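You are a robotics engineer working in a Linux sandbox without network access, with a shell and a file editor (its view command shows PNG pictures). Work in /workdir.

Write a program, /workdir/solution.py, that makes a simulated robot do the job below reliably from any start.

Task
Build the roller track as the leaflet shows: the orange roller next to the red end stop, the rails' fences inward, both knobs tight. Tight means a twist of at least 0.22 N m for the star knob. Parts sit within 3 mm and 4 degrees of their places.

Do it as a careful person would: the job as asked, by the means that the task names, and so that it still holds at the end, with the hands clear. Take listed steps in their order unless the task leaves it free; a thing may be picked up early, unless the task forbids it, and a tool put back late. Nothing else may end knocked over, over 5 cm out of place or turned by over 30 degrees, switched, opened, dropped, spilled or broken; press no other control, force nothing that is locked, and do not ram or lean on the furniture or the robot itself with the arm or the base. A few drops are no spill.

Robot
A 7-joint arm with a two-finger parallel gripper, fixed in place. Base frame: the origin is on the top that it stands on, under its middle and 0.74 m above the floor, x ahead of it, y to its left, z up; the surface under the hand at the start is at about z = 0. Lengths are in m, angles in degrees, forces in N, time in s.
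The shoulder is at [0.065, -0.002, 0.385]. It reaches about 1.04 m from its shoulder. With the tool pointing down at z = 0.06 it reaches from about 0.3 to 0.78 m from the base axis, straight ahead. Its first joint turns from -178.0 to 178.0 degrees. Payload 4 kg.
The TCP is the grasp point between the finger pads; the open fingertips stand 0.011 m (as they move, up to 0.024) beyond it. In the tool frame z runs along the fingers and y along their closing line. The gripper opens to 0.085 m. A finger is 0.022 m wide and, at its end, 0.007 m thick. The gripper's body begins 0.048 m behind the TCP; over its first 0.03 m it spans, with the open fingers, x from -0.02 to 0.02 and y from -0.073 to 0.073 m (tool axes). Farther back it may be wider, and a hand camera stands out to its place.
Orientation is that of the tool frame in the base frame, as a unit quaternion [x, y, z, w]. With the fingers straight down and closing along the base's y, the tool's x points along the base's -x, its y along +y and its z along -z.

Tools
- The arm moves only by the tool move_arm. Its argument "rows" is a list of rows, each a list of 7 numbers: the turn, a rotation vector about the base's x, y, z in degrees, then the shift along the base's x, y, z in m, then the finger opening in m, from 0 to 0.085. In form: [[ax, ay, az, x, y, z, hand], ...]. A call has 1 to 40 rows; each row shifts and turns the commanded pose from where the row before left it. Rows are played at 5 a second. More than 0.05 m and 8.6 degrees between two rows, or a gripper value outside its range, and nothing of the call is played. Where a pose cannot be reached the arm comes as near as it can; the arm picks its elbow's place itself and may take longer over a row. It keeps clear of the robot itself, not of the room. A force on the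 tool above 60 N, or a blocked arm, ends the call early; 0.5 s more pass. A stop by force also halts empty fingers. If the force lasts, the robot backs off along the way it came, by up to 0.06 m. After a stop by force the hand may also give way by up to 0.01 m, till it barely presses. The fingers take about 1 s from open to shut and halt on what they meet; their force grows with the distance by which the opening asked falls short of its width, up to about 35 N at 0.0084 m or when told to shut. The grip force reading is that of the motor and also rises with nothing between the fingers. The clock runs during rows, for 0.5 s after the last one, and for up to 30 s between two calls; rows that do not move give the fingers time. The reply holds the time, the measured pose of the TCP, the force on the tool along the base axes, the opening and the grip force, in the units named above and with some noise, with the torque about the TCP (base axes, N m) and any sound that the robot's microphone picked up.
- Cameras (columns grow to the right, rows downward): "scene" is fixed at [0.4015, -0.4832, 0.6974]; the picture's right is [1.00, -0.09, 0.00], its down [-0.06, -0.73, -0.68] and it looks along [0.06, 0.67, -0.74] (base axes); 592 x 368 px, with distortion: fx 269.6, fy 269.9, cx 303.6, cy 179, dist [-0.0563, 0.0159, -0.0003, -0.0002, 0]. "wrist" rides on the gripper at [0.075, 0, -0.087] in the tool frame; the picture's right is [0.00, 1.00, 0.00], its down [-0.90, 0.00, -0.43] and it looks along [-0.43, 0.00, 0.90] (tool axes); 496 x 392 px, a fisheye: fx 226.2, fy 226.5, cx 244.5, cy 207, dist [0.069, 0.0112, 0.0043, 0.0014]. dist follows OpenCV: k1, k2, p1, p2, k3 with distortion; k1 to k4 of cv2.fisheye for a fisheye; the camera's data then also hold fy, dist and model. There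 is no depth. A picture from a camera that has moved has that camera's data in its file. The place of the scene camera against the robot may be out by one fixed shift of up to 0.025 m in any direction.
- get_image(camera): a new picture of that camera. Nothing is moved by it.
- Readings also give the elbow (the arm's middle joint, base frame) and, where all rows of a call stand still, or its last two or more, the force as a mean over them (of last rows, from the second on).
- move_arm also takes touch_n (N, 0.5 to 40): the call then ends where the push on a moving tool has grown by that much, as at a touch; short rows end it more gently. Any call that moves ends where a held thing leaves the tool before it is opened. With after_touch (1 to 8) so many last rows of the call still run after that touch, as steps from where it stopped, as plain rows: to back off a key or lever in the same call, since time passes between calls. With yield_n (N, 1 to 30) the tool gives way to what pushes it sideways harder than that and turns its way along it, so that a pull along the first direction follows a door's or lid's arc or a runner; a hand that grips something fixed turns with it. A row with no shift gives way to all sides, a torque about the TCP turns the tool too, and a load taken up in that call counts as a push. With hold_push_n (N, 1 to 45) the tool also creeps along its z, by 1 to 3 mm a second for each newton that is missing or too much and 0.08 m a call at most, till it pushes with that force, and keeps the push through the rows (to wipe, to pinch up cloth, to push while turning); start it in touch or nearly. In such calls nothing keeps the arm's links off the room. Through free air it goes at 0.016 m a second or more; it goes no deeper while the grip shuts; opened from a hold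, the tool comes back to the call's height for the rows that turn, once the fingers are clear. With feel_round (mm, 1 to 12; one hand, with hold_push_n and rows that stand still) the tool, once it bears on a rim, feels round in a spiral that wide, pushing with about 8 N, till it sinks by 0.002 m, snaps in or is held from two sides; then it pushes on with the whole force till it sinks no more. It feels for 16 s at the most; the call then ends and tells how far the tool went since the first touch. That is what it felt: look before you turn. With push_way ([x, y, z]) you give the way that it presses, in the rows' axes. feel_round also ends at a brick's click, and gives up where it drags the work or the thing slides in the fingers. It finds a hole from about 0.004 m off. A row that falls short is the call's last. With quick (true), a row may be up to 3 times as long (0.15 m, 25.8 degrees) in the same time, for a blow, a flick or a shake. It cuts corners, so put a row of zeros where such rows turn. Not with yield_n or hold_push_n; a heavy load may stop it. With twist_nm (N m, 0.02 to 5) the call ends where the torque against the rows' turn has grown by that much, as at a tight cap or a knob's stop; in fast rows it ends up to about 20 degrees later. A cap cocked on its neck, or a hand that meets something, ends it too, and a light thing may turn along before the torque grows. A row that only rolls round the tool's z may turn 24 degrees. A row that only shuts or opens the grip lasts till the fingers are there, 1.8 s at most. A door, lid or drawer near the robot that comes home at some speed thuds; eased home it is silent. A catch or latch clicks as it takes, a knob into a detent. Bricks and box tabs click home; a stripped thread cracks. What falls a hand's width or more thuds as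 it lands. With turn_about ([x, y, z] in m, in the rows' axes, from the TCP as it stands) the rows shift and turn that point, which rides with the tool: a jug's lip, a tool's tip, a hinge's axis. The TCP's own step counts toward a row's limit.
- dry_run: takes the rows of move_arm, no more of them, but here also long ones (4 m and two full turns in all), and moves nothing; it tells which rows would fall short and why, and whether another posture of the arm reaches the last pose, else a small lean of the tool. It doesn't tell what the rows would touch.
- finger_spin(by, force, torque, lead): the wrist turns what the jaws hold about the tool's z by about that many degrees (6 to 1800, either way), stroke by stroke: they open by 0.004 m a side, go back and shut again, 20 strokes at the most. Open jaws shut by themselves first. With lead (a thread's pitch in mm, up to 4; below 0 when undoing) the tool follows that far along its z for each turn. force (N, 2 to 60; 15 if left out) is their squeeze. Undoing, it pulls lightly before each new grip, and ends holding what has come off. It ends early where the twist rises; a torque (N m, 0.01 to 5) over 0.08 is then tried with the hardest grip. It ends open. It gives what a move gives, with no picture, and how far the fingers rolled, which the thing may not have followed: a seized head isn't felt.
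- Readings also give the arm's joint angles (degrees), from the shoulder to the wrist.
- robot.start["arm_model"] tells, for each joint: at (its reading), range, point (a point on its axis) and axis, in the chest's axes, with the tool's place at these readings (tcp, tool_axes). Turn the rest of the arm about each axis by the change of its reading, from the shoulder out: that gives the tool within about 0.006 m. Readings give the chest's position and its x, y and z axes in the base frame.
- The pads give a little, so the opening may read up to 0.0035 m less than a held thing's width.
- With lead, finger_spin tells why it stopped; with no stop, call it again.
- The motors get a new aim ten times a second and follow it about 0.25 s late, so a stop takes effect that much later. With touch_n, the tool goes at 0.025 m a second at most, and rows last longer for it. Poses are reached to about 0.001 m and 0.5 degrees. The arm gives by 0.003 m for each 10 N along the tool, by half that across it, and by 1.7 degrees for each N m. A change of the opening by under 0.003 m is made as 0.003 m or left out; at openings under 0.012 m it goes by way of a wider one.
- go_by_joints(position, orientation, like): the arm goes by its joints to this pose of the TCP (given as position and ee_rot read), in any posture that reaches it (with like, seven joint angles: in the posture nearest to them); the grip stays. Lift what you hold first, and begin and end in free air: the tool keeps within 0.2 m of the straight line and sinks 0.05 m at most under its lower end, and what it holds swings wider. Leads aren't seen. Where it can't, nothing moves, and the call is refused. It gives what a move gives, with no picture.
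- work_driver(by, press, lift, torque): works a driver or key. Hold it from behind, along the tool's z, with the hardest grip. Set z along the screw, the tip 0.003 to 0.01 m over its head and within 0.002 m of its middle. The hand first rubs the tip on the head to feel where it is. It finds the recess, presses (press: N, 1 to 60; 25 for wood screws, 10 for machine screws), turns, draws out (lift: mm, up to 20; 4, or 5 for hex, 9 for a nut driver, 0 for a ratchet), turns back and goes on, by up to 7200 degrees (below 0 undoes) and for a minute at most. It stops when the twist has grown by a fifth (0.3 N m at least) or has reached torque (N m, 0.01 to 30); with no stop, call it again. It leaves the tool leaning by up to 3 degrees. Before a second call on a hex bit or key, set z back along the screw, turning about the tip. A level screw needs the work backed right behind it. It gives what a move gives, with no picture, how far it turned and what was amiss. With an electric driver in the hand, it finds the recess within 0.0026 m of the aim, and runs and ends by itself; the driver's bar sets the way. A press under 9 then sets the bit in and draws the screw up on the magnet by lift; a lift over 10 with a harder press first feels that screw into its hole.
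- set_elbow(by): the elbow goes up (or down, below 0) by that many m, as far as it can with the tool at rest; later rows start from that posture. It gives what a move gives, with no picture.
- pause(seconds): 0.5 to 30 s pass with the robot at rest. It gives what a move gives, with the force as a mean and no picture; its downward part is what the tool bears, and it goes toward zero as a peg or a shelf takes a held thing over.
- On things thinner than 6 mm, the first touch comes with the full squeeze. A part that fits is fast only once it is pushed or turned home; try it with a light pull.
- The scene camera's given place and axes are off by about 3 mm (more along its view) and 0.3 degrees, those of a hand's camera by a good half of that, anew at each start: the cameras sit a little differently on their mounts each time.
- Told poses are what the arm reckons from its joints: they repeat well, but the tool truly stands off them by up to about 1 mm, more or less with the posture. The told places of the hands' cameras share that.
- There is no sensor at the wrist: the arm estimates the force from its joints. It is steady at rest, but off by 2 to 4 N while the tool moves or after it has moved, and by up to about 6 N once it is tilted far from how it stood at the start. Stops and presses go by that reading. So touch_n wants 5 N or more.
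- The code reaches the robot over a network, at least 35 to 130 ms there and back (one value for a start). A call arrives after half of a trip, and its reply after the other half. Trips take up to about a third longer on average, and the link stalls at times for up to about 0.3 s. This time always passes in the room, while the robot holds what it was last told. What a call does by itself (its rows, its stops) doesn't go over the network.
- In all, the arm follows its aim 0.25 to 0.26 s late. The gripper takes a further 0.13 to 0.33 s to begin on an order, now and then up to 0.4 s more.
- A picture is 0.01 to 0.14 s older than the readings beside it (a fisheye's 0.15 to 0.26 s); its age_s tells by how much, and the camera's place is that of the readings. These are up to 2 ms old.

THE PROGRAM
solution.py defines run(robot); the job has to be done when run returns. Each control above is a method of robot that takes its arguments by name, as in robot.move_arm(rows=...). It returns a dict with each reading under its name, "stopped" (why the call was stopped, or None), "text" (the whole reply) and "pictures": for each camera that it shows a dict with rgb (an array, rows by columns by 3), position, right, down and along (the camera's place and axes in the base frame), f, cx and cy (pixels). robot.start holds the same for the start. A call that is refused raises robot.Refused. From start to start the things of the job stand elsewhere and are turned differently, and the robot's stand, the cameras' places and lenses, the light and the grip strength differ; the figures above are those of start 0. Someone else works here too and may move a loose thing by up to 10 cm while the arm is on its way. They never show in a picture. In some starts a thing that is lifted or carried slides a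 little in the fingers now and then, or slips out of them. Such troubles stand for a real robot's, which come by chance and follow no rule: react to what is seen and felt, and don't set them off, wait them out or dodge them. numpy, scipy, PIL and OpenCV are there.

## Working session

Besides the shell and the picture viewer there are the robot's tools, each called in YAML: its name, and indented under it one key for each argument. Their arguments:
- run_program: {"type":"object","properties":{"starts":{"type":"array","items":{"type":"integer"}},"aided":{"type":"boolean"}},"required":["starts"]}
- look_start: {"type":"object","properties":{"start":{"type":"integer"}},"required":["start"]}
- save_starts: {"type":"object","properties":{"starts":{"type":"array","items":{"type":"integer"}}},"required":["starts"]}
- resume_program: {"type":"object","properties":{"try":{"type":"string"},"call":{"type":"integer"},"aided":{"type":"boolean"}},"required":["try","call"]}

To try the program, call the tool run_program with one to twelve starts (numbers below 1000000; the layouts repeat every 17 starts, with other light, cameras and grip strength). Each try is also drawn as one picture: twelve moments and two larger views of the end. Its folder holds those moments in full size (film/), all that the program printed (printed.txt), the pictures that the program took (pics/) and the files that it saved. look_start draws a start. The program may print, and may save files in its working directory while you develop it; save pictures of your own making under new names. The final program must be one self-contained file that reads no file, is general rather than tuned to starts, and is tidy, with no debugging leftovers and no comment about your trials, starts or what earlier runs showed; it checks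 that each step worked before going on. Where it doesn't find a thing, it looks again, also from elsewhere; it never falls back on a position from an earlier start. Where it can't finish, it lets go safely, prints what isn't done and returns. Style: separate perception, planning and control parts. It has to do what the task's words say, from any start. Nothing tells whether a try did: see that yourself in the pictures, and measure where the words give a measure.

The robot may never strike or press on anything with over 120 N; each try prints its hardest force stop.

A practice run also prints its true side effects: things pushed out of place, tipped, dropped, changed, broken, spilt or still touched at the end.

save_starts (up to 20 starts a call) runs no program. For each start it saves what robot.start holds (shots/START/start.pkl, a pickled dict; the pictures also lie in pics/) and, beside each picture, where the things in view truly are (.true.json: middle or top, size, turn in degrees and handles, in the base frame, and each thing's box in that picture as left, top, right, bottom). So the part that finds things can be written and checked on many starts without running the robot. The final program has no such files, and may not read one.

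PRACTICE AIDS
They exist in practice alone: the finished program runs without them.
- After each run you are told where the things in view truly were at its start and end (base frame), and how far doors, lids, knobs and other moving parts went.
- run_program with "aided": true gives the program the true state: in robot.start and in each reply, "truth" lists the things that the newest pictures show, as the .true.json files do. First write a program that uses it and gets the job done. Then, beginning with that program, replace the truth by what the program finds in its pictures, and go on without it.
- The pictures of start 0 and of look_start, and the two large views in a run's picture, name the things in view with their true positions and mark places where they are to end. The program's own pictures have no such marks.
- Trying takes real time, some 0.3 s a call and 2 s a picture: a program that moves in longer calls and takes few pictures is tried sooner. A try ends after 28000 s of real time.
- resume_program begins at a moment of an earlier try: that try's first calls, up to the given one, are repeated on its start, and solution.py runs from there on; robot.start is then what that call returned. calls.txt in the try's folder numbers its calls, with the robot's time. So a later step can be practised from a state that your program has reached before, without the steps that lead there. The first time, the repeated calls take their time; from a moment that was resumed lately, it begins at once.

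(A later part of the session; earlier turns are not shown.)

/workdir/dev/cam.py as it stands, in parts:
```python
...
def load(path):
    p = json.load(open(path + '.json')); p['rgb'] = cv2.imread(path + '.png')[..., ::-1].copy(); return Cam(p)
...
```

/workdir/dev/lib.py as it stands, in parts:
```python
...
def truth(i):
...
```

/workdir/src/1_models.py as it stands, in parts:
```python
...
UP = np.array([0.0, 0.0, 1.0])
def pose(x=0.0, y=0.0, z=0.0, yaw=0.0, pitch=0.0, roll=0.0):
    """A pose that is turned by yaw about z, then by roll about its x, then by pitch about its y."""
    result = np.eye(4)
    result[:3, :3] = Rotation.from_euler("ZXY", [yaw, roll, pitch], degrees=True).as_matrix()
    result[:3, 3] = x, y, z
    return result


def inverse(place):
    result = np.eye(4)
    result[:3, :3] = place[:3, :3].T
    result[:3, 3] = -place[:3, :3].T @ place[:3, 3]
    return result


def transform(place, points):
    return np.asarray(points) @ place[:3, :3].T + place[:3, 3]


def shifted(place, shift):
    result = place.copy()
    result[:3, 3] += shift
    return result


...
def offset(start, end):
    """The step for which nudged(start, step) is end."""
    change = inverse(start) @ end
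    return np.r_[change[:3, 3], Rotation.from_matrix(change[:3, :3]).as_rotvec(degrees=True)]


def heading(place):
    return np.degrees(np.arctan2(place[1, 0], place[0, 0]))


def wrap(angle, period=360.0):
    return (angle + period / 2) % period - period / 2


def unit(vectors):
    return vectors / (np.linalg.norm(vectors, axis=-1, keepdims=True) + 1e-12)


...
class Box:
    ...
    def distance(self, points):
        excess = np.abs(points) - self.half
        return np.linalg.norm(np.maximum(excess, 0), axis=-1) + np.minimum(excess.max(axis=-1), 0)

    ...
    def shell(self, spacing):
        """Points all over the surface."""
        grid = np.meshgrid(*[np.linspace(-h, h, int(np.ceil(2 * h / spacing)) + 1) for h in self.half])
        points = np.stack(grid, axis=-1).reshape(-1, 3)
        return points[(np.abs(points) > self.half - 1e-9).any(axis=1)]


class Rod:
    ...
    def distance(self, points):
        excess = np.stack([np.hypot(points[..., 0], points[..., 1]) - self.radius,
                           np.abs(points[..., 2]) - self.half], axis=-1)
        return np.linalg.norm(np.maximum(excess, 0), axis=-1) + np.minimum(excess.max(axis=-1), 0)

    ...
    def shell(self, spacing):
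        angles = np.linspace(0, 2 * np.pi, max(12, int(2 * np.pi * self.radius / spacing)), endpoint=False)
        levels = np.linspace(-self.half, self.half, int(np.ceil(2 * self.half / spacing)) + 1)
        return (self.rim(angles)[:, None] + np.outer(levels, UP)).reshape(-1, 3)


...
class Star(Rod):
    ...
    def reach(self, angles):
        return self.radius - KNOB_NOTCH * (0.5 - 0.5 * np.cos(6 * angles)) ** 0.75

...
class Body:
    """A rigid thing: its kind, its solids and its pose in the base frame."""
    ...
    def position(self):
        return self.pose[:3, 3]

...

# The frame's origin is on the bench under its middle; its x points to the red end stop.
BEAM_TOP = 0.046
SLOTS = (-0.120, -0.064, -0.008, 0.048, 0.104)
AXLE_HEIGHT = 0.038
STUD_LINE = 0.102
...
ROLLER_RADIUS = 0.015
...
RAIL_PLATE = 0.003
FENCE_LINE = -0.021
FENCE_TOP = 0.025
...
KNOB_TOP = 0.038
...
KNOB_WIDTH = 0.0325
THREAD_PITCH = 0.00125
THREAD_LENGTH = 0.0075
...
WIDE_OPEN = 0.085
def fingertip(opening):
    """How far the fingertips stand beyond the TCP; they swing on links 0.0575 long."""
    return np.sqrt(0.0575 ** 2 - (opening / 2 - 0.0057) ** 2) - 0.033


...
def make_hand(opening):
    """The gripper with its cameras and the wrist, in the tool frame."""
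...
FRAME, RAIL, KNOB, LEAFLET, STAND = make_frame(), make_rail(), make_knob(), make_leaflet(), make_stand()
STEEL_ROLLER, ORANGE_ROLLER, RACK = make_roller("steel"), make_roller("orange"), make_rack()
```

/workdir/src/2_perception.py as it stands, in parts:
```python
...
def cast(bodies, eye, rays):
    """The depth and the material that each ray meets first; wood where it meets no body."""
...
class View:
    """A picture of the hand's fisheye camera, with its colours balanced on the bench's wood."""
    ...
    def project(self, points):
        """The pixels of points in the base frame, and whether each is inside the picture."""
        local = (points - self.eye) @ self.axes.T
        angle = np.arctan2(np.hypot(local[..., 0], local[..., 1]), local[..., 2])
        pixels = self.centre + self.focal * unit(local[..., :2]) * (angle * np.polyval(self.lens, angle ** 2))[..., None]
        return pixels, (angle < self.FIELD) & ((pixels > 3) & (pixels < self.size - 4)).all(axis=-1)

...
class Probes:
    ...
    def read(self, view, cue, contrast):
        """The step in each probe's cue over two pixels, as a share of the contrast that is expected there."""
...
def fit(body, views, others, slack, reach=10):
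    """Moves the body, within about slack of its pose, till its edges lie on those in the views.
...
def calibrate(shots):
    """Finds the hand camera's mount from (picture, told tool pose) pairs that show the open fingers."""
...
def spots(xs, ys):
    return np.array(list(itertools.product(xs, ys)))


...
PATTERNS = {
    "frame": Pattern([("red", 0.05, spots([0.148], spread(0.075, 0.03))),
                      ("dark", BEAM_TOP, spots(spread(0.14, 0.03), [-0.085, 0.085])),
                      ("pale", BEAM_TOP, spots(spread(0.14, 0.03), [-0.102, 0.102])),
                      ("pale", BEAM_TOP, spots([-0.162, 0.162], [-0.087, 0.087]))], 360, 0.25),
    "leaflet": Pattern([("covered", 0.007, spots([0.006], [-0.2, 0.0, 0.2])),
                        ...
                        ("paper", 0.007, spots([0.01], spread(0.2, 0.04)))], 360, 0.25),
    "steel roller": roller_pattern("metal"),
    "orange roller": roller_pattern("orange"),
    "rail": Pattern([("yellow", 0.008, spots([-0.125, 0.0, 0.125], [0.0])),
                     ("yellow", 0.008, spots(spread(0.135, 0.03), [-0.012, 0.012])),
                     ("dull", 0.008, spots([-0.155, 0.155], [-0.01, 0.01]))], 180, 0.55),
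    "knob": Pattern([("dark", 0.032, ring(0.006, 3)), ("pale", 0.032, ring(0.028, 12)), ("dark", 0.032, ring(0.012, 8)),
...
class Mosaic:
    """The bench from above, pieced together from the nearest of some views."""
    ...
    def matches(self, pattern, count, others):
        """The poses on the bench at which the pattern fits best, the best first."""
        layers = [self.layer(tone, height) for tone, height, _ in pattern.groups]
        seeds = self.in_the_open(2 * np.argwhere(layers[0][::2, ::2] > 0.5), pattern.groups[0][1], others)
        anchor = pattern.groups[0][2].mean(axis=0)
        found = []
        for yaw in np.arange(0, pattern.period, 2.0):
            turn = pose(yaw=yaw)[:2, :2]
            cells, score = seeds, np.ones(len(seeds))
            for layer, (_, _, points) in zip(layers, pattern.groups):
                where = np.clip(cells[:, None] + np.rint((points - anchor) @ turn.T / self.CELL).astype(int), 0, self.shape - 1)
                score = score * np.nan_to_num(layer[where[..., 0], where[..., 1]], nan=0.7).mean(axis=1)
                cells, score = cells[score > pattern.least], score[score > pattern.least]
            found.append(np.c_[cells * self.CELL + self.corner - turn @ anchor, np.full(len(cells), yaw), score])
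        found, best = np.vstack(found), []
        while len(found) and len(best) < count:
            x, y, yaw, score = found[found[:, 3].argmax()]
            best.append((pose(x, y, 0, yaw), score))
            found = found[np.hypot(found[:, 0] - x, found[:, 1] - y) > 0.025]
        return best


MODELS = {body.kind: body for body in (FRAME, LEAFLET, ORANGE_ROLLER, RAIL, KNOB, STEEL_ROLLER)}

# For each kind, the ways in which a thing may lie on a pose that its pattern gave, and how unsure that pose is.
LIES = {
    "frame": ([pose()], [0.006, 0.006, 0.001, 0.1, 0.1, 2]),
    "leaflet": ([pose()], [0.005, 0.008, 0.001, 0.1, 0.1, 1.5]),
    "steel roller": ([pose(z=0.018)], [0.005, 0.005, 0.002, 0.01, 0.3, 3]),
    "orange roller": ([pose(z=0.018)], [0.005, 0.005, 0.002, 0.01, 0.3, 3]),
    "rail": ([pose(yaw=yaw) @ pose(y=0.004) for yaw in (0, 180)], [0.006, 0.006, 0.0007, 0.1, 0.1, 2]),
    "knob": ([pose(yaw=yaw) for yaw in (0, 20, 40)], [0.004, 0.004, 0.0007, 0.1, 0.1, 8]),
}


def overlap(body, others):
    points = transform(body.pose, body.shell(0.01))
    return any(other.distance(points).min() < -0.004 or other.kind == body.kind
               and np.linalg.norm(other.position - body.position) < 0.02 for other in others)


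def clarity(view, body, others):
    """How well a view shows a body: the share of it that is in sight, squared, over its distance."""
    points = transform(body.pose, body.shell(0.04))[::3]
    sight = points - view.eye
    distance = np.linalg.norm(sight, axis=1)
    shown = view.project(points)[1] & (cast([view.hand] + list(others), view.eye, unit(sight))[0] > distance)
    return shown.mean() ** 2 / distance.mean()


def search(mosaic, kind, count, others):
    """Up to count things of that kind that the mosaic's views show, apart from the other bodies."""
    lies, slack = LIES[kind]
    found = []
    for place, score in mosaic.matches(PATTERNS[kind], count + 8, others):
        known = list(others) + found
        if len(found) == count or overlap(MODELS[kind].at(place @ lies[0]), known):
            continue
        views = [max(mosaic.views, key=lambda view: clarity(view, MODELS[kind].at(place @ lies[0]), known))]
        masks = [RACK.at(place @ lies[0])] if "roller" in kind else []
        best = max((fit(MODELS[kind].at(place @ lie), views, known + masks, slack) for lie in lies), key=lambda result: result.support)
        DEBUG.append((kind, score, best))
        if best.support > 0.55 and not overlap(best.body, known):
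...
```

```bash
cd /workdir; python3 - <<'E'
s=open('src/2_perception.py').read()
i=s.index('MODELS = {body.kind')
s=s[:i]+'''MODELS = {body.kind: body for body in (FRAME, LEAFLET, ORANGE_ROLLER, RAIL, KNOB, STEEL_ROLLER)}

# For each kind: the ways in which it may lie on a pose that its pattern gave, how unsure a rough pose of it is,
# how far it may have slid in the fingers, and the least support with which it counts as seen.
Looks = namedtuple("Looks", "lies rough slid least")
ROLLER_LOOKS = Looks([pose(z=0.018)], [0.005, 0.005, 0.002, 0.01, 0.3, 3], [0.005, 0.0004, 0.003, 0.01, 3, 0.4], 0.5)
LOOKS = {
    "frame": Looks([pose()], [0.006, 0.006, 0.001, 0.1, 0.1, 2], None, 0.6),
    "leaflet": Looks([pose()], [0.005, 0.008, 0.001, 0.1, 0.1, 1.5], None, 0.6),
    "steel roller": ROLLER_LOOKS,
    "orange roller": ROLLER_LOOKS,
    "rail": Looks([pose(yaw=yaw) @ pose(y=0.004) for yaw in (0, 180)], [0.006, 0.006, 0.0007, 0.1, 0.1, 2],
                  [0.005, 0.0004, 0.003, 0.5, 3, 0.4], 0.65),
    "knob": Looks([pose(yaw=yaw) for yaw in (0, 20, 40)], [0.004, 0.004, 0.0007, 0.1, 0.1, 8],
                  [0.002, 0.0004, 0.002, 0.5, 2, 1], 0.65),
}


def overlap(body, others):
    points = transform(body.pose, body.shell(0.01))
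    return any(other.distance(points).min() < -0.004 or other.kind == body.kind
               and np.linalg.norm(other.position - body.position) < 0.02 for other in others)


def share_in_sight(view, body, others):
    points = transform(body.pose, body.shell(0.04))[::3]
    sight = points - view.eye
    free = cast([view.hand] + list(others), view.eye, unit(sight))[0] > np.linalg.norm(sight, axis=1)
    return np.mean(view.project(points)[1] & free)


def clearest(views, body, others):
    return max(views, key=lambda view: share_in_sight(view, body, others) ** 2 / np.linalg.norm(body.position - view.eye))


def refit(body, view, others, reach=10):
    """Fits a body that is roughly known, and that rests on something, to one view."""
    on_rack = "roller" in body.kind and body.position[2] < 0.025
    return fit(body, [view], list(others) + [RACK.at(body.pose)] * on_rack, LOOKS[body.kind].rough, reach)


def search(mosaic, kind, count, others):
    """Up to count things of that kind that the mosaic's views show, apart from the other bodies."""
    sure, doubtful = [], []
    for place in mosaic.matches(PATTERNS[kind], count + 8, others):
        known, guesses = list(others) + sure, [MODELS[kind].at(place @ lie) for lie in LOOKS[kind].lies]
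        if len(sure) < count and not overlap(guesses[0], known):
            view = clearest(mosaic.views, guesses[0], known)
            best = max((refit(guess, view, known) for guess in guesses), key=lambda result: result.support)
            if best.support > 0.85 and not overlap(best.body, known):
                sure.append(best.body)
            elif best.support > LOOKS[kind].least:
                doubtful.append(best)
    for result in sorted(doubtful, key=lambda result: -result.support):
        if len(sure) < count and not overlap(result.body, list(others) + sure):
            sure.append(result.body)
    return sure
'''
s=s.replace('''            x, y, yaw, score = found[found[:, 3].argmax()]
            best.append((pose(x, y, 0, yaw), score))''','''            x, y, yaw, _ = found[found[:, 3].argmax()]
            best.append(pose(x, y, 0, yaw))''')
s=s.replace('''("dull", 0.008, spots([-0.155, 0.155], [-0.01, 0.01]))], 180, 0.55)''','''("dull", 0.008, spots([-0.155, 0.155], [-0.01, 0.01]))], 180, 0.6)''')
open('src/2_perception.py','w').write(s)
E
cat > src/3_planning.py <<'E'


# ======================================================================================
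# Planning: reach, clearance, grips and routes
# ======================================================================================

SHOULDER = np.array([0.06, 0.0, 0.385])
WRIST_LENGTH = 0.3095
NEAREST, FARTHEST = 0.25, 0.712  # of the wrist from the shoulder
MOST_SWIVEL = 150
DOWN = pose(roll=180)

FLOOR = 0.004  # the hand keeps this far above the bench, so that it misses the rack too
BERTH = {"leaflet": 0.012, "stand": 0.006}
GRIP_GAP, ROUTE_GAP = 0.002, 0.02
APPROACH, LIFT = 0.10, 0.045


def upright(x=0.0, y=0.0, z=0.0, yaw=0.0, pitch=0.0, roll=0.0):
    """A tool pose with the fingers down and the camera toward yaw; pitch leans the wrist that way too."""
    return pose(x, y, z, yaw, pitch, roll) @ DOWN


def backed(tool, distance):
    return tool @ pose(z=-distance)


def raised(tool, height):
    return shifted(tool, height * UP)


def turned(tool, centre, angle):
    """The tool pose after a turn about the upright line through centre."""
    return pose(*centre, yaw=angle) @ shifted(tool, -centre)


def posture_of(tool):
    """The wrist's azimuth and radius about the shoulder, the TCP's height, and the hand's swivel, pitch and roll."""
    yaw, roll, pitch = Rotation.from_matrix((tool @ DOWN)[:3, :3]).as_euler("ZXY", degrees=True)
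    x, y, _ = tool[:3, 3] - WRIST_LENGTH * tool[:3, 2] - SHOULDER
    azimuth = np.degrees(np.arctan2(y, x))
    return np.array([azimuth, np.hypot(x, y), tool[2, 3], wrap(yaw - azimuth), pitch, roll])


def tool_in(posture):
    azimuth, radius, height, swivel, pitch, roll = posture
    tool = upright(yaw=azimuth + swivel, pitch=pitch, roll=roll)
    tool[:3, 3] = SHOULDER + transform(pose(yaw=azimuth), [radius, 0, 0]) + WRIST_LENGTH * tool[:3, 2]
    tool[2, 3] = height
    return tool


def in_reach(tool, give=0.0):
    wrist = tool[:3, 3] - WRIST_LENGTH * tool[:3, 2] - SHOULDER
    return np.hypot(*wrist[:2]) > NEAREST - give and np.linalg.norm(wrist) < FARTHEST + give


def strain(tool):
    """How awkward a pose is for the arm, in degrees of lean; inf where it is out of reach."""
    swivel = abs(posture_of(tool)[3])
    if not in_reach(tool) or swivel > MOST_SWIVEL:
        return np.inf
    return np.degrees(np.arccos(np.clip(-tool[2, 2], -1, 1))) + swivel / 30 + max(0, swivel - 110) / 3


@lru_cache(maxsize=64)
def hand_points(opening, spacing):
    return make_hand(opening).shell(spacing)


def clearance(tools, points, obstacles):
    """The least room that points of the tool frame have at any of the tool poses."""
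    swept = np.vstack([transform(tool, points) for tool in tools])
    return min([swept[:, 2].min() - FLOOR] + [body.distance(swept).min() - BERTH.get(body.kind, 0) for body in obstacles])


def plan_route(start, goal, winding, opening, load, obstacles):
    """Tool poses that rise, swing round the shoulder and sink to the goal, as low as is clear; None if no way is.

    winding is the last joint's angle, and load the held part, posed in the tool frame.
    """
    first, last = posture_of(start), posture_of(goal)
    first[3] = winding + wrap(first[3] - winding)
    points = hand_points(round(opening, 3), 0.015)
    if load:
        points = np.vstack([points, transform(load.pose, load.shell(0.01))])
    count = int(np.max(np.abs(last - first) / [4, 0.03, np.inf, 7, 5, 5])) + 2
    shares = np.linspace(0, 1, count)
    detours = itertools.product(np.arange(0, 0.28, 0.03), (0, 0.04, 0.08, 0.12, -0.04))
    for rise, bulge in sorted(detours, key=lambda detour: detour[0] + 0.6 * abs(detour[1])):
        postures = first + np.outer(shares, last - first)
        postures[:, 1] += bulge * np.sin(np.pi * shares)
        postures[:, 2] = max(first[2], last[2]) + rise
        swing = [tool_in(posture) for posture in postures]
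        if all(in_reach(tool, 0.012) for tool in swing[1:]) and clearance(swing, points, obstacles) > ROUTE_GAP:
            return swing + [goal]
    return None


def pinch(point, width, depth, yaw=0.0, pitch=0.0, roll=0.0):
    """The tool pose at which the fingertips, shut on that width, stand depth beyond the point."""
    return upright(*point, yaw, pitch, roll) @ pose(z=depth - fingertip(width))


def depth_for(drop, pitch):
    """The depth at which the lowest corner of a pitched fingertip is drop below the point."""
    return (drop - 0.011 * abs(np.sin(np.radians(pitch)))) / np.cos(np.radians(pitch))


def knob_pinch(yaw, pitch):
    return pinch([0, 0, KNOB_TOP - 0.002], KNOB_WIDTH, depth_for(0.0105, pitch), yaw, pitch)


# A hold lists the tool poses, in a part's frame, that give one and the same grip on it, and what that grip costs.
Hold = namedtuple("Hold", "tools cost")
ROLLER_HOLDS = [Hold([pinch([0, 0, 0], 2 * ROLLER_RADIUS, depth, yaw, pitch, roll)
                      for yaw in (0, 180) for roll in sorted(range(-21, 22, 3), key=abs)], cost)
                for depth, cost in ((0.010, 0), (0.006, 6)) for pitch in (0, 5, -5, 10, -10, 15, -15, 20, 25)]
RAIL_HOLDS = [Hold([pinch([along, FENCE_LINE, FENCE_TOP - 0.005], RAIL_PLATE, depth_for(0.0095, pitch), yaw, pitch)], 600 * abs(along))
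              for along in (0, -0.02, 0.02) for yaw in (0, 180) for pitch in range(-24, 25, 3)]
KNOB_HOLDS = [Hold([knob_pinch(yaw, pitch) for yaw in range(0, 360, 60)], 0) for pitch in range(-12, 31, 3)]

# For each kind: its holds, the width that is gripped, the openings for taking and for letting go, and from where,
# in its seat's axes, the camera shows both the held part and the seat.
Handling = namedtuple("Handling", "holds width ready release lookout")
ROLLER_HANDLING = Handling(ROLLER_HOLDS, 2 * ROLLER_RADIUS, 0.044, 0.040, [0, 0, 0.04])
HANDLING = {
    "steel roller": ROLLER_HANDLING,
    "orange roller": ROLLER_HANDLING,
    "rail": Handling(RAIL_HOLDS, RAIL_PLATE, 0.022, 0.014, [0, -0.045, 0.05]),
    "knob": Handling(KNOB_HOLDS, KNOB_WIDTH, 0.05, 0.046, [0, 0, 0.028]),
}
FIRST_TURN = 60

# grasp is the tool's pose in the part's frame as it takes the part, put its pose in the seat's frame as it lets go,
# and held the part's pose in the tool frame.
Transfer = namedtuple("Transfer", "cost part seat grasp put held")


def accessible(tool, widths, obstacles):
    """Whether the hand, at each of those openings, has room there, on the way in, and for lifting."""
    tools = [tool, backed(tool, 0.02), backed(tool, 0.05), backed(tool, APPROACH), raised(tool, LIFT)]
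    points = np.vstack([hand_points(width, 0.006) for width in widths])
    return all(in_reach(each, 0.008) for each in tools) and clearance(tools, points, obstacles) > GRIP_GAP


def easiest(tools, place, twists, widths, obstacles, limit):
    """The least strain below limit, with its tool pose, at which the hand gets at a place and can twist it."""
    options = [(max(strain(place @ pose(yaw=twist) @ tool) for twist in twists), index) for index, tool in enumerate(tools)]
    for cost, index in sorted(options):
        if cost < limit and all(accessible(place @ pose(yaw=twist) @ tools[index], widths, obstacles) for twist in twists):
            return cost, tools[index]
    return np.inf, None


def plan_transfer(part, seat, target, obstacles):
    """The easiest way to take the part and to put it at target, the pose of its seat; None if there is none."""
    handling, best, limit = HANDLING[part.kind], None, np.inf
    twists = (0, -FIRST_TURN) if part.kind == "knob" else (0,)
    for hold in sorted(handling.holds, key=lambda hold: hold.cost - 100 * hold.tools[0][2, 2]):
        taking, grasp = easiest(hold.tools, part.pose, (0,), (handling.width, handling.ready), obstacles, limit - hold.cost)
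        if grasp is not None:
            putting, put = easiest(hold.tools, target, twists, (handling.width, handling.release), obstacles, limit - hold.cost - taking)
            if put is not None:
                limit = hold.cost + taking + putting
                best = Transfer(limit, part, seat, grasp, put, inverse(hold.tools[0]))
    return best


def plan_next(parts, targets, obstacles):
    """The transfer to make first; targets gives the poses of the free seats that parts of one kind are to fill."""
    def plan(part, seat):
        return plan_transfer(part, seat, targets[seat], [body for body in obstacles if body is not part])

    seats = list(targets)
    if len(seats) == len(parts) == 2:
        pairings = [[plan(part, seat) for part, seat in zip(order, seats)] for order in (parts, parts[::-1])]
        plans = min(pairings, key=lambda plans: sum(each.cost if each else 1e3 for each in plans))
    else:
        nearest_first = sorted(parts, key=lambda part: np.linalg.norm(part.position - targets[seats[0]][:3, 3]))
        plans = (plan(part, seat) for seat in seats for part in nearest_first)
    return next(filter(None, plans), None)


Strokes = namedtuple("Strokes", "pitch start end")


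def outward(point):
    return np.degrees(np.arctan2(point[1] - SHOULDER[1], point[0] - SHOULDER[0]))


def plan_strokes(centre, obstacles):
    """The hand's pitch, and the yaws between which it turns a knob that is to end at centre; None if it can't."""
    points = np.vstack([hand_points(width, 0.006) for width in (KNOB_WIDTH, HANDLING["knob"].release)])
    yaws, options = outward(centre) + np.arange(120, -121, -10), []
    for pitch in (0, 8, 14, 18, 21, 25, 29):
        tools = [pose(*centre) @ knob_pinch(yaw, pitch) for yaw in yaws]
        runs, count = ndimage.label([in_reach(tool, 0.003) and clearance([tool], points, obstacles) > GRIP_GAP for tool in tools])
        for run in (yaws[runs == label] for label in range(1, count + 1)):
            span = (run[0] - run[-1]) // 60 * 60
            if span:
                options.append((span - 8 * pitch, Strokes(pitch, run.mean() + span / 2, run.mean() - span / 2)))
        if options and options[-1][1].start - options[-1][1].end > 200:
            break
    return max(options)[1] if options else None
E
cat > src/4_control.py <<'E'


# ======================================================================================
# Control: the arm, its fingers and its camera
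# ======================================================================================

class Setback(Exception):
    """Something did not go as planned; the step may be tried again."""


def told_pose(state):
    result = pose(*state["position"])
    result[:3, :3] = Rotation.from_quat(state["ee_rot"]).as_matrix()
    return result


class Arm:
    """Moves the tool through poses and keeps track of what it holds."""

    ROW_SHIFT, ROW_TURN, CALL_ROWS = 0.04, 8.4, 40
    TOUCH = 7.0
    PRESS = {"hold_push_n": 7.0, "push_way": [0.0, 0.0, -1.0]}

    def __init__(self, robot):
        self.robot, self.state, self.asked = robot, robot.start, WIDE_OPEN
        self.mount, self.bias = None, np.eye(4)
        self.load = None  # the held part, posed in the tool frame

    @property
    def tool(self):
        return told_pose(self.state) @ self.bias

    @property
    def opening(self):
        return self.state["grip_width"]

    @property
    def carried(self):
        return self.load.at(self.tool @ self.load.pose)

    def play(self, steps, **guards):
        """Plays the steps as rows, and tells whether they were stopped early."""
        rows = [[float(value) for value in step] + [self.asked] for step in steps]
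        for first in range(0, len(rows), self.CALL_ROWS):
            self.state = self.robot.move_arm(rows=rows[first:first + self.CALL_ROWS], **guards)
            if self.state["stopped"]:
                break
        if self.load and self.state["stopped"]:
            self.state = self.robot.pause(seconds=0.8)
            self.check_load()
            return True
        self.check_load()
        return bool(self.state["stopped"])

    def check_load(self):
        if self.load and self.opening < 0.6 * HANDLING[self.load.kind].width:
            kind, self.load = self.load.kind, None
            raise Setback(f"the {kind} slipped out of the fingers")

    def steps(self, path):
        steps = []
        for start, end in zip(path, path[1:]):
            turn = Rotation.from_matrix(end[:3, :3] @ start[:3, :3].T).as_rotvec(degrees=True)
            shift = end[:3, 3] - start[:3, 3]
            count = int(max(np.linalg.norm(turn) / self.ROW_TURN, np.linalg.norm(shift) / self.ROW_SHIFT)) + 1
            steps += [np.r_[turn, shift] / count] * count
        return steps

    def follow(self, path):
        """Goes through the tool poses, which are to lie in free air."""
        if self.play(self.steps([self.tool] + list(path))) or np.linalg.norm(self.tool[:3, 3] - path[-1][:3, 3]) > 0.012:
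            raise Setback("the arm was held up on its way")

    def travel(self, goal, obstacles):
        route = plan_route(self.tool, goal, self.state["joint angles"][6], max(self.opening, self.asked), self.load, obstacles)
        if route is None:
            raise Setback("no clear way was found")
        self.follow(route)

    def feel_to(self, goal):
        """Goes slowly toward the goal till it touches something, and tells how far short of it the tool is."""
        self.play(self.steps([self.tool, goal]), touch_n=self.TOUCH)
        return np.linalg.norm(self.tool[:3, 3] - goal[:3, 3])

    def feel_round(self, width):
        """Presses down, and feels round for the place where the held part sinks."""
        self.play(np.zeros((3, 6)), feel_round=width, **self.PRESS)

    def set_opening(self, opening):
        self.load, self.asked = None, opening
        self.play(np.zeros((1, 6)))

    def grip(self, kind):
        self.set_opening(0.0)
        if abs(self.opening - HANDLING[kind].width) > min(0.003, HANDLING[kind].width / 2):
            raise Setback(f"the fingers did not shut on the {kind}")

    def twist(self):
        """The torque with which something resists a clockwise turn, read at rest."""
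        self.state = self.robot.pause(seconds=0.5)
        return self.state["ft_torque"][2]

    def shoot(self):
        """A picture of the hand's camera, taken at rest, and the tool's pose as told beside it."""
        self.state = self.robot.pause(seconds=0.5)
        self.check_load()
        return self.robot.get_image(camera="wrist")["pictures"]["wrist"], told_pose(self.state)

    def look(self):
        picture, told = self.shoot()
        view = View(picture, self.opening, self.mount)
        self.bias = inverse(told) @ view.tool
        return view
E
cat > src/5_job.py <<'E'


# ======================================================================================
# The job: what stands where, and the leaflet's steps
# ======================================================================================

Seat = namedtuple("Seat", "kind name x y z yaw")
SIDES = ((-1, "right"), (1, "left"))
SEATS = ([Seat("steel roller", f"steel roller {number + 1}", x, 0, AXLE_HEIGHT, 90) for number, x in enumerate(SLOTS[:-1])]
         + [Seat("orange roller", "orange roller", SLOTS[-1], 0, AXLE_HEIGHT, 90)]
         + [Seat("rail", side + " rail", 0, sign * STUD_LINE, BEAM_TOP, 90 - 90 * sign) for sign, side in SIDES]
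         + [Seat("knob", side + " knob", 0, sign * STUD_LINE, BEAM_TOP + RAIL_PLATE, 0) for sign, side in SIDES])

# The wrist's azimuths and radius for each round of looking over the bench; a later round is for what is still missing.
SURVEYS = (((75, 35, -5, -45, -85), 0.30), ((-65, -25, 15, 55, 95), 0.42), ((125, 60, 0, -60, -115), 0.34))
SURVEY_HEIGHT, SURVEY_PITCH = 0.32, -15


class Bench:
    """What is known to stand where."""

    def __init__(self):
        self.frame, self.leaflet = None, None
        self.loose = []
        self.fitted = {}  # for each filled seat, its part's pose in the frame's axes

    def seated(self, seat):
        return MODELS[seat.kind].at(self.frame.pose @ self.fitted[seat])

    def bodies(self, but=None):
        known = [STAND, self.frame, self.leaflet] + self.loose + [self.seated(seat) for seat in self.fitted if seat != but]
        return [body for body in known if body and body is not but]

    def free_seats(self, kind):
        return [seat for seat in SEATS if seat.kind == kind and seat not in self.fitted]

    def parts(self, kind):
        return [part for part in self.loose if part.kind == kind]

    def target(self, seat):
        """Where the seat's part is to be. A knob is set on so that its first turn passes the arm's outward direction."""
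        place = self.frame.pose @ pose(seat.x, seat.y, seat.z, seat.yaw)
        return pose(*place[:3, 3], outward(place[:3, 3]) + FIRST_TURN / 2) if seat.kind == "knob" else place

    def missing(self):
        """The kinds of which fewer are known than the job has."""
        return [kind for kind, body in (("frame", self.frame), ("leaflet", self.leaflet)) if body is None] + [
            kind for kind in HANDLING if len(self.parts(kind)) < len(self.free_seats(kind))]

    def take_stock(self, views):
        """Finds the loose parts anew, and the frame and the leaflet where they aren't known."""
        mosaic, self.loose = Mosaic(views), []
        if self.frame and not self.locate_frame(clearest(views, self.frame, [])) and not self.fitted:
            self.frame = None
        self.frame = self.frame or next(iter(search(mosaic, "frame", 1, self.bodies())), None)
        self.leaflet = self.leaflet or next(iter(search(mosaic, "leaflet", 1, self.bodies())), None)
        for kind in ("orange roller", "rail", "knob", "steel roller"):
            if self.free_seats(kind):
                self.loose += search(mosaic, kind, len(self.free_seats(kind)), self.bodies())

    def locate_frame(self, view, others=()):
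        """Fits the frame, with the rails that are on it, to the view, and tells whether it was seen."""
        rails = [self.fitted[seat] for seat in self.fitted if seat.kind == "rail"]
        around = [body for body in self.bodies(but=self.frame) if body.kind != "rail" or body in self.loose]
        found = fit(joined(FRAME, RAIL, rails).at(self.frame.pose), [view], around + list(others), [0.004, 0.004, 0.002, 0.2, 0.2, 1])
        if found.support > LOOKS["frame"].least:
            self.frame = FRAME.at(found.body.pose)
        return found.support > LOOKS["frame"].least

    def confirm(self, part, view):
        """The loose part as the view shows it. It is struck off where the view doesn't show it."""
        self.loose.remove(part)
        found = refit(part, view, self.bodies(), reach=14)
        if found.support < LOOKS[part.kind].least:
            raise Setback(f"the {part.kind} is not where it was seen")
        self.loose.append(found.body)
        return found.body


class Job:
    """Carries out the leaflet's steps, and checks each before going on."""

    TRIES = 5

    def __init__(self, robot):
        self.arm, self.bench = Arm(robot), Bench()
        self.origin = None  # the tool pose at which the held part was taken
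        self.tight = set()

    def survey(self):
        """Looks over the bench, from ever more places, till everything is found."""
        arm, shots = self.arm, []
        arm.asked = WIDE_OPEN if arm.mount is None else arm.asked
        for azimuths, radius in SURVEYS:
            here = posture_of(arm.tool)[0]
            for azimuth in azimuths[::1 if abs(azimuths[0] - here) < abs(azimuths[-1] - here) else -1]:
                arm.travel(tool_in([azimuth, radius, SURVEY_HEIGHT, 0, SURVEY_PITCH, 0]), self.bench.bodies())
                shots.append(arm.shoot())
            arm.mount = arm.mount or calibrate(shots)
            self.bench.take_stock([View(picture, arm.opening, arm.mount) for picture, _ in shots])
            if not self.bench.missing():
                return

    def take(self, transfer):
        arm, bench, part = self.arm, self.bench, transfer.part
        arm.asked = HANDLING[part.kind].ready
        arm.travel(backed(part.pose @ transfer.grasp, APPROACH), bench.bodies())
        part = bench.confirm(part, arm.look())
        arm.follow([backed(part.pose @ transfer.grasp, 0.035)])
        part = bench.confirm(part, arm.look())
        bench.loose.remove(part)
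        if arm.feel_to(part.pose @ transfer.grasp) > 0.003:
            raise Setback(f"the fingers met something on their way to the {part.kind}")
        arm.grip(part.kind)
        arm.load, self.origin = part.at(transfer.held), arm.tool
        arm.follow([raised(arm.tool, LIFT)])

    def aim(self, transfer):
        """Sees how the part sits in the fingers and where its seat is, and returns the tool pose that joins them."""
        arm, bench, seat = self.arm, self.bench, transfer.seat
        arm.travel(bench.target(seat) @ pose(*HANDLING[seat.kind].lookout) @ transfer.put @ transfer.held @ inverse(arm.load.pose), bench.bodies())
        view = arm.look()
        if not bench.locate_frame(view, [arm.carried]):
            raise Setback("the frame is not where it was seen")
        found = fit(arm.carried, [view], bench.bodies(), LOOKS[seat.kind].slid, reach=14)
        if found.support < LOOKS[seat.kind].least:
            raise Setback(f"the {seat.kind} does not sit in the fingers as it should")
        arm.load = arm.load.at(inverse(view.tool) @ found.body.pose)
        return bench.target(seat) @ transfer.put @ transfer.held @ inverse(arm.load.pose)

    def lay_roller(self, goal):
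        self.arm.follow([raised(goal, 0.018)])
        self.arm.feel_to(raised(goal, -0.001))
        return self.arm.tool[2, 3] - goal[2, 3] < 0.003

    def lay_rail(self, goal):
        arm = self.arm
        arm.follow([raised(goal, 0.042), raised(goal, 0.032)])
        arm.follow([raised(goal, 0.021)])
        arm.feel_to(raised(goal, -0.001))
        if arm.tool[2, 3] - goal[2, 3] > 0.010:
            arm.feel_round(3)
        if arm.tool[2, 3] - goal[2, 3] > 0.002:
            stud = arm.carried.position
            arm.play(arm.steps([turned(arm.tool, stud, angle) for angle in (0, 0.8, 1.6, 0.8, 0, -0.8, -1.6, -0.8, 0)]), **arm.PRESS)
        return arm.tool[2, 3] - goal[2, 3] < 0.002

    def set_knob(self, goal):
        arm = self.arm
        arm.follow([raised(goal, 0.019)])
        arm.feel_to(raised(goal, THREAD_LENGTH - 0.001))
        if arm.tool[2, 3] - goal[2, 3] > THREAD_LENGTH + 0.002:
            arm.feel_round(3)
        if arm.tool[2, 3] - goal[2, 3] > THREAD_LENGTH + 0.002:
            return False
        arm.play(arm.steps([turned(arm.tool, arm.carried.position, angle) for angle in np.linspace(0, -FIRST_TURN, 9)]), **arm.PRESS)
        return True

    def put(self, transfer):
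        arm, seat = self.arm, transfer.seat
        lower = {"rail": self.lay_rail, "knob": self.set_knob}.get(seat.kind, self.lay_roller)
        for _ in range(3):
            goal = self.aim(transfer)
            if lower(goal):
                break
            arm.follow([raised(goal, 0.03)])
        else:
            raise Setback(f"the {seat.name} does not go into its seat")
        place = arm.carried.pose @ inverse(transfer.put @ transfer.held)
        arm.set_opening(HANDLING[seat.kind].release)
        arm.follow([backed(arm.tool, 0.03 if seat.kind == "knob" else 0.07)])
        self.inspect(seat, place)

    def inspect(self, seat, place):
        """Looks at a part that was let go at that place, and counts it as fitted if it sits in its seat."""
        bench, view = self.bench, self.arm.look()
        part = MODELS[seat.kind].at(place)
        bench.locate_frame(view, [part])
        found = fit(part, [view], bench.bodies(), [0.002, 0.002, 0.003, 0.01 if "roller" in seat.kind else 1.5, 1.5, 1.5])
        if found.support < LOOKS[seat.kind].least:
            raise Setback(f"the {seat.name} is not to be seen in its seat")
        miss = offset(bench.target(seat), found.body.pose)
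        height = THREAD_LENGTH + 0.0025 if seat.kind == "knob" else 0.0025
        lean = np.degrees(np.arccos(min(1, found.body.pose[2, :3] @ bench.frame.pose[2, :3] if False else found.body.pose[2, 2])))
        if np.abs(miss[:2]).max() > 0.003 or miss[2] > height or lean > 3:
            bench.loose.append(found.body)
            raise Setback(f"the {seat.name} lies off its seat")
        bench.fitted[seat] = inverse(bench.frame.pose) @ found.body.pose

    def fit_next(self, kind):
        bench = self.bench
        if kind in bench.missing() or bench.frame is None:
            self.survey()
        if bench.frame is None or not bench.parts(kind):
            raise Setback(f"no {kind if bench.frame else 'frame'} was found")
        transfer = plan_next(bench.parts(kind), {seat: bench.target(seat) for seat in bench.free_seats(kind)}, bench.bodies())
        if transfer is None:
            raise Setback(f"the hand can't get at the {kind}")
        self.take(transfer)
        self.put(transfer)

    def tighten(self, seat):
        """Turns a knob down its stud, stroke by stroke, till it is tight."""
        arm, bench = self.arm, self.bench
        seat_point = bench.target(seat)[:3, 3]
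        strokes = plan_strokes(seat_point, bench.bodies(but=seat))
        if strokes is None:
            raise Setback(f"the hand can't turn the {seat.name}")
        knob = bench.seated(seat)
        yaw = strokes.start - (strokes.start + 5 - heading(knob.pose)) % 60 + 5
        arm.asked = HANDLING["knob"].release
        arm.travel(backed(pose(*knob.position) @ knob_pinch(yaw, strokes.pitch), 0.03), bench.bodies())
        view = arm.look()
        bench.locate_frame(view)
        found = fit(bench.seated(seat), [view], bench.bodies(but=seat), [0.002, 0.002, 0.002, 0.2, 0.2, 5])
        if found.support < LOOKS["knob"].least:
            raise Setback(f"the {seat.name} is not to be seen on its stud")
        x, y, top = found.body.position
        bottom, total = bench.target(seat)[2, 3], 0.0

        def at(angle, done):
            return pose(x, y, max(bottom, top - THREAD_PITCH * done / 360)) @ knob_pinch(angle, strokes.pitch)

        if arm.feel_to(at(yaw, 0)) > 0.003:
            raise Setback(f"the fingers met something on their way to the {seat.name}")
        while total < 360 * (THREAD_LENGTH / THREAD_PITCH + 2):
            arm.grip("knob")
            width, start = arm.opening, yaw
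            while yaw > strokes.end + 3:
                angles = np.linspace(yaw, strokes.end, int((yaw - strokes.end) / 8) + 2)
                guards = arm.PRESS if total < 300 else {"twist_nm": 0.4}
                stopped = arm.play(arm.steps([at(angle, total + start - angle) for angle in angles]), **guards)
                yaw += wrap(heading(arm.tool @ DOWN) - yaw - (strokes.end - yaw) / 2) + (strokes.end - yaw) / 2
                if not stopped:
                    break
                for _ in range(5):
                    twist = arm.twist()
                    if twist > 0.7 or arm.opening > width + 0.0008:
                        arm.set_opening(HANDLING["knob"].release)
                        arm.follow([backed(arm.tool, 0.03)])
                        self.tight.add(seat)
                        bench.fitted[seat] = inverse(bench.frame.pose) @ pose(x, y, bottom, yaw)
                        self.inspect(seat, pose(x, y, bottom, yaw)) if False else None
                        return
                    if yaw < strokes.end - 5:
                        break
                    arm.play(arm.steps([at(angle, total) for angle in (yaw, yaw - 4)]))
                    yaw -= 4
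            total += start - yaw
            arm.set_opening(HANDLING["knob"].release)
            back = (strokes.start + 5 - yaw) // 60 * 60
            arm.follow([at(angle, total) for angle in np.linspace(yaw, yaw + back, int(back / 8) + 2)[1:]])
            yaw += back
        raise Setback(f"the {seat.name} does not get tight")

    def let_go(self):
        """Puts a held part back where it was taken, and draws the open hand away."""
        arm = self.arm
        if arm.load:
            part = arm.load
            try:
                arm.travel(raised(self.origin, LIFT), self.bench.bodies())
                arm.feel_to(self.origin)
            except Setback:
                pass
            arm.set_opening(HANDLING[part.kind].ready)
        elif arm.asked == 0:
            arm.set_opening(min(WIDE_OPEN, arm.opening + 0.012))
        arm.play(arm.steps([arm.tool, raised(arm.tool, np.clip(0.16 - arm.tool[2, 3], 0, 0.06))]))

    def insist(self, step, *arguments):
        """Tries a step till it works; the last setback is passed on."""
        for attempt in range(self.TRIES):
            try:
                return step(*arguments)
            except Setback as setback:
                print("Setback:", setback)
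                self.let_go()
                if attempt == self.TRIES - 1:
                    raise

    def undone(self):
        return [seat.name + " not fitted" if seat not in self.bench.fitted else seat.name + " not tight"
                for seat in SEATS if seat not in self.bench.fitted or seat.kind == "knob" and seat not in self.tight]

    def build(self):
        for seat in SEATS:
            self.insist(self.fit_next, seat.kind)
            for knob in [seat for seat in self.bench.fitted if seat.kind == "knob" and seat not in self.tight]:
                self.insist(self.tighten, knob)
        self.arm.follow([raised(self.arm.tool, 0.1)])


def run(robot):
    job = Job(robot)
    try:
        job.build()
    except Setback as setback:
        print("Stopped:", setback)
    print("Not done: " + ", ".join(job.undone()) if job.undone() else "The roller track is built.")
E
python3 - <<'E'
s=open('/workdir/src/1_models.py').read()
s=s.replace('''# The frame's origin is on''','''def joined(body, part, places):
    """The body with that part fixed to it at each of the places."""
    solids = list(body.solids)
    for place, solid in itertools.product(places, part.solids):
        solids.append(copy.copy(solid))
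        solids[-1].place = place @ solid.place
    return Body(body.kind, solids, body.spacing)


# The frame's origin is on''')
open('/workdir/src/1_models.py','w').write(s)
E
cat > dev/p1.py <<'E'
exec(open('dev/lib.py').read())
def bench_of(i):
    T=truth(i); b=Bench(); x,y,a=T['frame'][0]; b.frame=FRAME.at(pose(x,y,0,a)); x,y,a=T['leaflet'][0]; b.leaflet=LEAFLET.at(pose(x,y,0,a))
    for k in HANDLING:
        for x,y,a in T[k]:
            b.loose.append(MODELS[k].at(pose(x,y,.019 if 'roller' in k else 0,a)@(pose(y=.00375) if k=='rail' else np.eye(4))))
    return b
def P(t): p=posture_of(t); return '(r%.2f s%d p%d r%d)'%(p[1],p[3],round(p[4]),round(p[5]))
if __name__=='__main__':
  for i in map(int,sys.argv[1:]) if len(sys.argv)>1 else range(17):
    b=bench_of(i); t0=time.time(); here=tool_in([-85,.3,.32,0,-15,0]); out=[]
    for s in SEATS:
        k=s.kind; tr=plan_next(b.parts(k),{q:b.target(q) for q in b.free_seats(k)},b.bodies())
        if tr is None: out.append(k+' NONE'); break
        take=tr.part.pose@tr.grasp; put=b.target(tr.seat)@tr.put; H=HANDLING[k]
        r1=plan_route(here,backed(take,APPROACH),posture_of(here)[3],H.ready,None,b.bodies()); b.loose.remove(tr.part)
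        lo=b.target(tr.seat)@pose(*H.lookout)@tr.put
        r2=plan_route(raised(take,LIFT),lo,posture_of(take)[3],H.width,tr.part.at(tr.held),b.bodies())
        o=f'{k[:2]} {P(take)}{P(put)} z'+('%.2f'%r1[0][2,3] if r1 else 'NOROUTE')+'/'+('%.2f'%r2[0][2,3] if r2 else 'NOROUTE')
        if k=='rail': o+=' x%.2f'%tr.grasp[0,3]
        b.fitted[tr.seat]=inverse(b.frame.pose)@b.target(tr.seat); here=backed(put,.07)
        if k=='knob':
            st=plan_strokes(b.target(tr.seat)[:3,3],b.bodies(but=tr.seat)); o+=' st p%d %d'%(st.pitch,st.start-st.end) if st else ' NOSTROKE'
        if k!='steel roller' or s==SEATS[3] or 'NO' in o: out.append(o)
    print(i,'%.0fs'%(time.time()-t0),' | '.join(out),flush=True)
E
python3 dev/p1.py
```

```text
0 53s st (r0.59 s-62 p0 r0)(r0.31 s-29 p0 r0) z0.13/0.12 | or (r0.64 s-65 p0 r0)(r0.31 s-28 p0 r-9) z0.13/0.12 | ra (r0.36 s23 p0 r0)(r0.28 s43 p0 r0) z0.13/0.16 x0.00 | ra (r0.26 s4 p6 r0)(r0.39 s-115 p6 r0) z0.15/0.16 x0.00 | kn (r0.45 s20 p0 r0)(r0.26 s30 p0 r0) z0.15/0.16 st p0 240 | kn (r0.35 s-17 p0 r0)(r0.42 s30 p0 r0) z0.17/0.16 st p0 240
1 61s st (r0.52 s-65 p0 r0)(r0.25 s-28 p0 r-3) z0.13/0.12 | or (r0.59 s-64 p5 r0)(r0.27 s-21 p5 r-9) z0.13/0.12 | ra (r0.35 s28 p12 r0)(r0.26 s32 p12 r0) z0.13/0.16 x0.00 | ra (r0.25 s22 p0 r0)(r0.34 s-116 p0 r0) z0.15/0.16 x0.00 | kn (r0.57 s-11 p12 r0)(r0.25 s22 p12 r0) z0.24/0.22 st p18 120 | kn (r0.38 s4 p0 r0)(r0.36 s30 p0 r0) z0.17/0.16 st p0 240
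2 51s st (r0.62 s-69 p0 r0)(r0.30 s-42 p0 r0) z0.13/0.12 | or (r0.67 s-70 p0 r0)(r0.30 s-41 p0 r-9) z0.13/0.12 | ra (r0.31 s-8 p0 r0)(r0.29 s29 p0 r0) z0.13/0.16 x0.00 | ra (r0.26 s10 p3 r0)(r0.38 s-127 p3 r0) z0.15/0.16 x0.00 | kn (r0.27 s2 p0 r0)(r0.28 s30 p0 r0) z0.15/0.16 st p0 240 | kn (r0.43 s-1 p0 r0)(r0.41 s30 p0 r0) z0.17/0.16 st p0 240
3 59s st (r0.59 s-62 p0 r0)(r0.31 s-29 p0 r0) z0.13/0.12 | or (r0.64 s-65 p0 r0)(r0.31 s-28 p0 r-9) z0.13/0.12 | ra (r0.32 s5 p0 r0)(r0.28 s43 p0 r0) z0.13/0.16 x0.00 | ra (r0.26 s17 p3 r0)(r0.40 s-117 p3 r0) z0.15/0.16 x0.00 | kn (r0.25 s-18 p3 r0)(r0.28 s28 p3 r0) z0.15/0.16 st p0 240 | kn (r0.32 s-15 p0 r0)(r0.42 s30 p0 r0) z0.17/0.16 st p0 240
4 61s st (r0.68 s-66 p0 r0)(r0.37 s-43 p0 r0) z0.13/0.12 | or (r0.70 s-67 p0 r6)(r0.37 s-42 p0 r-9) z0.13/0.12 | ra (r0.28 s-22 p0 r0)(r0.35 s32 p0 r0) z0.13/0.16 x0.00 | ra (r0.30 s26 p0 r0)(r0.46 s-130 p0 r0) z0.15/0.16 x0.00 | kn (r0.26 s19 p27 r0)(r0.48 s21 p27 r0) z0.15/0.19 st p0 240 | kn (r0.26 s-18 p0 r0)(r0.48 s30 p0 r0) z0.16/0.16 st p0 240
5 84s st (r0.49 s-59 p5 r0)(r0.25 s-11 p5 r0) z0.13/0.12 | or (r0.54 s-62 p5 r0)(r0.25 s-10 p5 r-9) z0.13/0.12 | ra (r0.41 s38 p21 r0)(r0.26 s32 p21 r0) z0.13/0.16 x0.01 | ra (r0.27 s27 p0 r0)(r0.32 s-108 p0 r0) z0.15/0.16 x0.00 | kn (r0.59 s21 p21 r0)(r0.26 s17 p21 r0) z0.18/0.16 st p25 120 | kn (r0.38 s-21 p0 r0)(r0.34 s30 p0 r0) z0.17/0.16 st p0 240
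6 94s st (r0.35 s-39 p0 r0)(r0.31 s28 p0 r0) z0.13/0.12 | or (r0.39 s-46 p0 r0)(r0.31 s29 p0 r-9) z0.13/0.12 | ra (r0.45 s-114 p12 r0)(r0.25 s-48 p12 r0) z0.13/0.16 x-0.00 | ra (r0.45 s56 p0 r0)(r0.36 s-74 p0 r0) z0.15/0.16 x0.00 | kn (r0.65 s5 p12 r0)(r0.26 s22 p12 r0) z0.15/0.16 st p18 120 | kn (r0.57 s5 p0 r0)(r0.39 s30 p0 r0) z0.17/0.16 st p0 240
7 95s st (r0.50 s-57 p0 r0)(r0.27 s-10 p0 r0) z0.13/0.12 | or (r0.55 s-60 p0 r0)(r0.27 s-9 p0 r-9) z0.13/0.12 | ra (r0.44 s46 p12 r0)(r0.25 s48 p12 r0) z0.13/0.16 x0.00 | ra (r0.29 s33 p0 r0)(r0.36 s-105 p0 r0) z0.15/0.16 x0.00 | kn (r0.48 s15 p12 r0)(r0.26 s22 p12 r0) z0.15/0.16 st p18 120 | kn (r0.33 s-4 p0 r0)(r0.39 s30 p0 r0) z0.17/0.16 st p0 240
Still running in the background as job /tmp/bash_jobs.1000/c4dbe993457c (pid 3040).
```

```bash
cd /workdir; kill -- -$(cat /tmp/bash_jobs.1000/c4dbe993457c/pid); sleep 1; uptime; python3 -m cProfile -s cumtime dev/p1.py 0 | head -40 | cut -c1-150; python3 -c "
exec(open('dev/lib.py').read())
print(len(hand_points(.03,.006)),len(hand_points(.03,.015)))"; env | grep -i thread
```

```text
 08:59:09 up  1:47,  0 users,  load average: 1.19, 1.00, 0.66
0 61s st (r0.59 s-62 p0 r0)(r0.31 s-29 p0 r0) z0.13/0.12 | or (r0.64 s-65 p0 r0)(r0.31 s-28 p0 r-9) z0.13/0.12 | ra (r0.36 s23 p0 r0)(r0.28 s43 p0 r0)
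         2462597 function calls (2439356 primitive calls) in 61.382 seconds

   Ordered by: cumulative time

   ncalls  tottime  percall  cumtime  percall filename:lineno(function)
    400/1    0.005    0.000   61.384   61.384 {built-in method builtins.exec}
        1    0.002    0.002   61.384   61.384 p1.py:1(<module>)
      907    1.533    0.002   59.115    0.065 3_planning.py:71(clearance)
        9    0.000    0.000   58.759    6.529 3_planning.py:170(plan_next)
       18    0.000    0.000   58.758    3.264 3_planning.py:172(plan)
       18    0.007    0.000   58.758    3.264 3_planning.py:156(plan_transfer)
      920    0.022    0.000   58.744    0.064 3_planning.py:147(easiest)
 1682/849    0.006    0.000   57.468    0.068 {built-in method builtins.all}
     1599    0.017    0.000   57.460    0.036 3_planning.py:151(<genexpr>)
      833    0.062    0.000   57.362    0.069 3_planning.py:140(accessible)
     9986    4.983    0.000   56.413    0.006 1_models.py:229(distance)
    19791   10.167    0.001   41.337    0.002 1_models.py:98(distance)
   115372   27.142    0.000   27.142    0.000 {method 'reduce' of 'numpy.ufunc' objects}
       92    0.000    0.000   26.987    0.293 {built-in method builtins.next}
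       12    0.000    0.000   26.986    2.249 3_planning.py:181(<genexpr>)
    29663    0.049    0.000   18.425    0.001 {method 'max' of 'numpy.ndarray' objects}
    29663    0.024    0.000   18.376    0.001 _methods.py:41(_amax)
    41983    4.917    0.000   13.449    0.000 _linalg.py:2623(norm)
    35571    8.762    0.000    8.769    0.000 1_models.py:38(transform)
       18    0.004    0.000    1.273    0.071 3_planning.py:77(plan_route)
15084/8775    0.010    0.000    1.257    0.000 {built-in method builtins.max}
    15680    0.038    0.000    1.249    0.000 3_planning.py:149(<genexpr>)
       57    0.003    0.000    1.212    0.021 __init__.py:1(<module>)
     9854    0.264    0.000    1.048    0.000 1_models.py:146(distance)
     8065    0.040    0.000    0.996    0.000 3_planning.py:58(strain)
        2    0.001    0.000    0.834    0.417 3_planning.py:192(plan_strokes)
     8137    0.293    0.000    0.833    0.000 3_planning.py:37(posture_of)
    29798    0.373    0.000    0.629    0.000 1_models.py:31(inverse)
    489/7    0.002    0.000    0.440    0.063 <frozen importlib._bootstrap>:1349(_find_and_load)
        1    0.000    0.000    0.440    0.440 1_models.py:1(<module>)
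    488/7    0.002    0.000    0.440    0.063 <frozen importlib._bootstrap>:1304(_find_and_load_unlocked)
    468/7    0.001    0.000    0.439    0.063 <frozen importlib._bootstrap>:911(_load_unlocked)
    380/7    0.001    0.000    0.439    0.063 <frozen importlib._bootstrap_external>:1017(exec_module)
  1157/13    0.005    0.000    0.437    0.034 <frozen importlib._bootstrap>:480(_call_with_frames_removed)
5022 938
```

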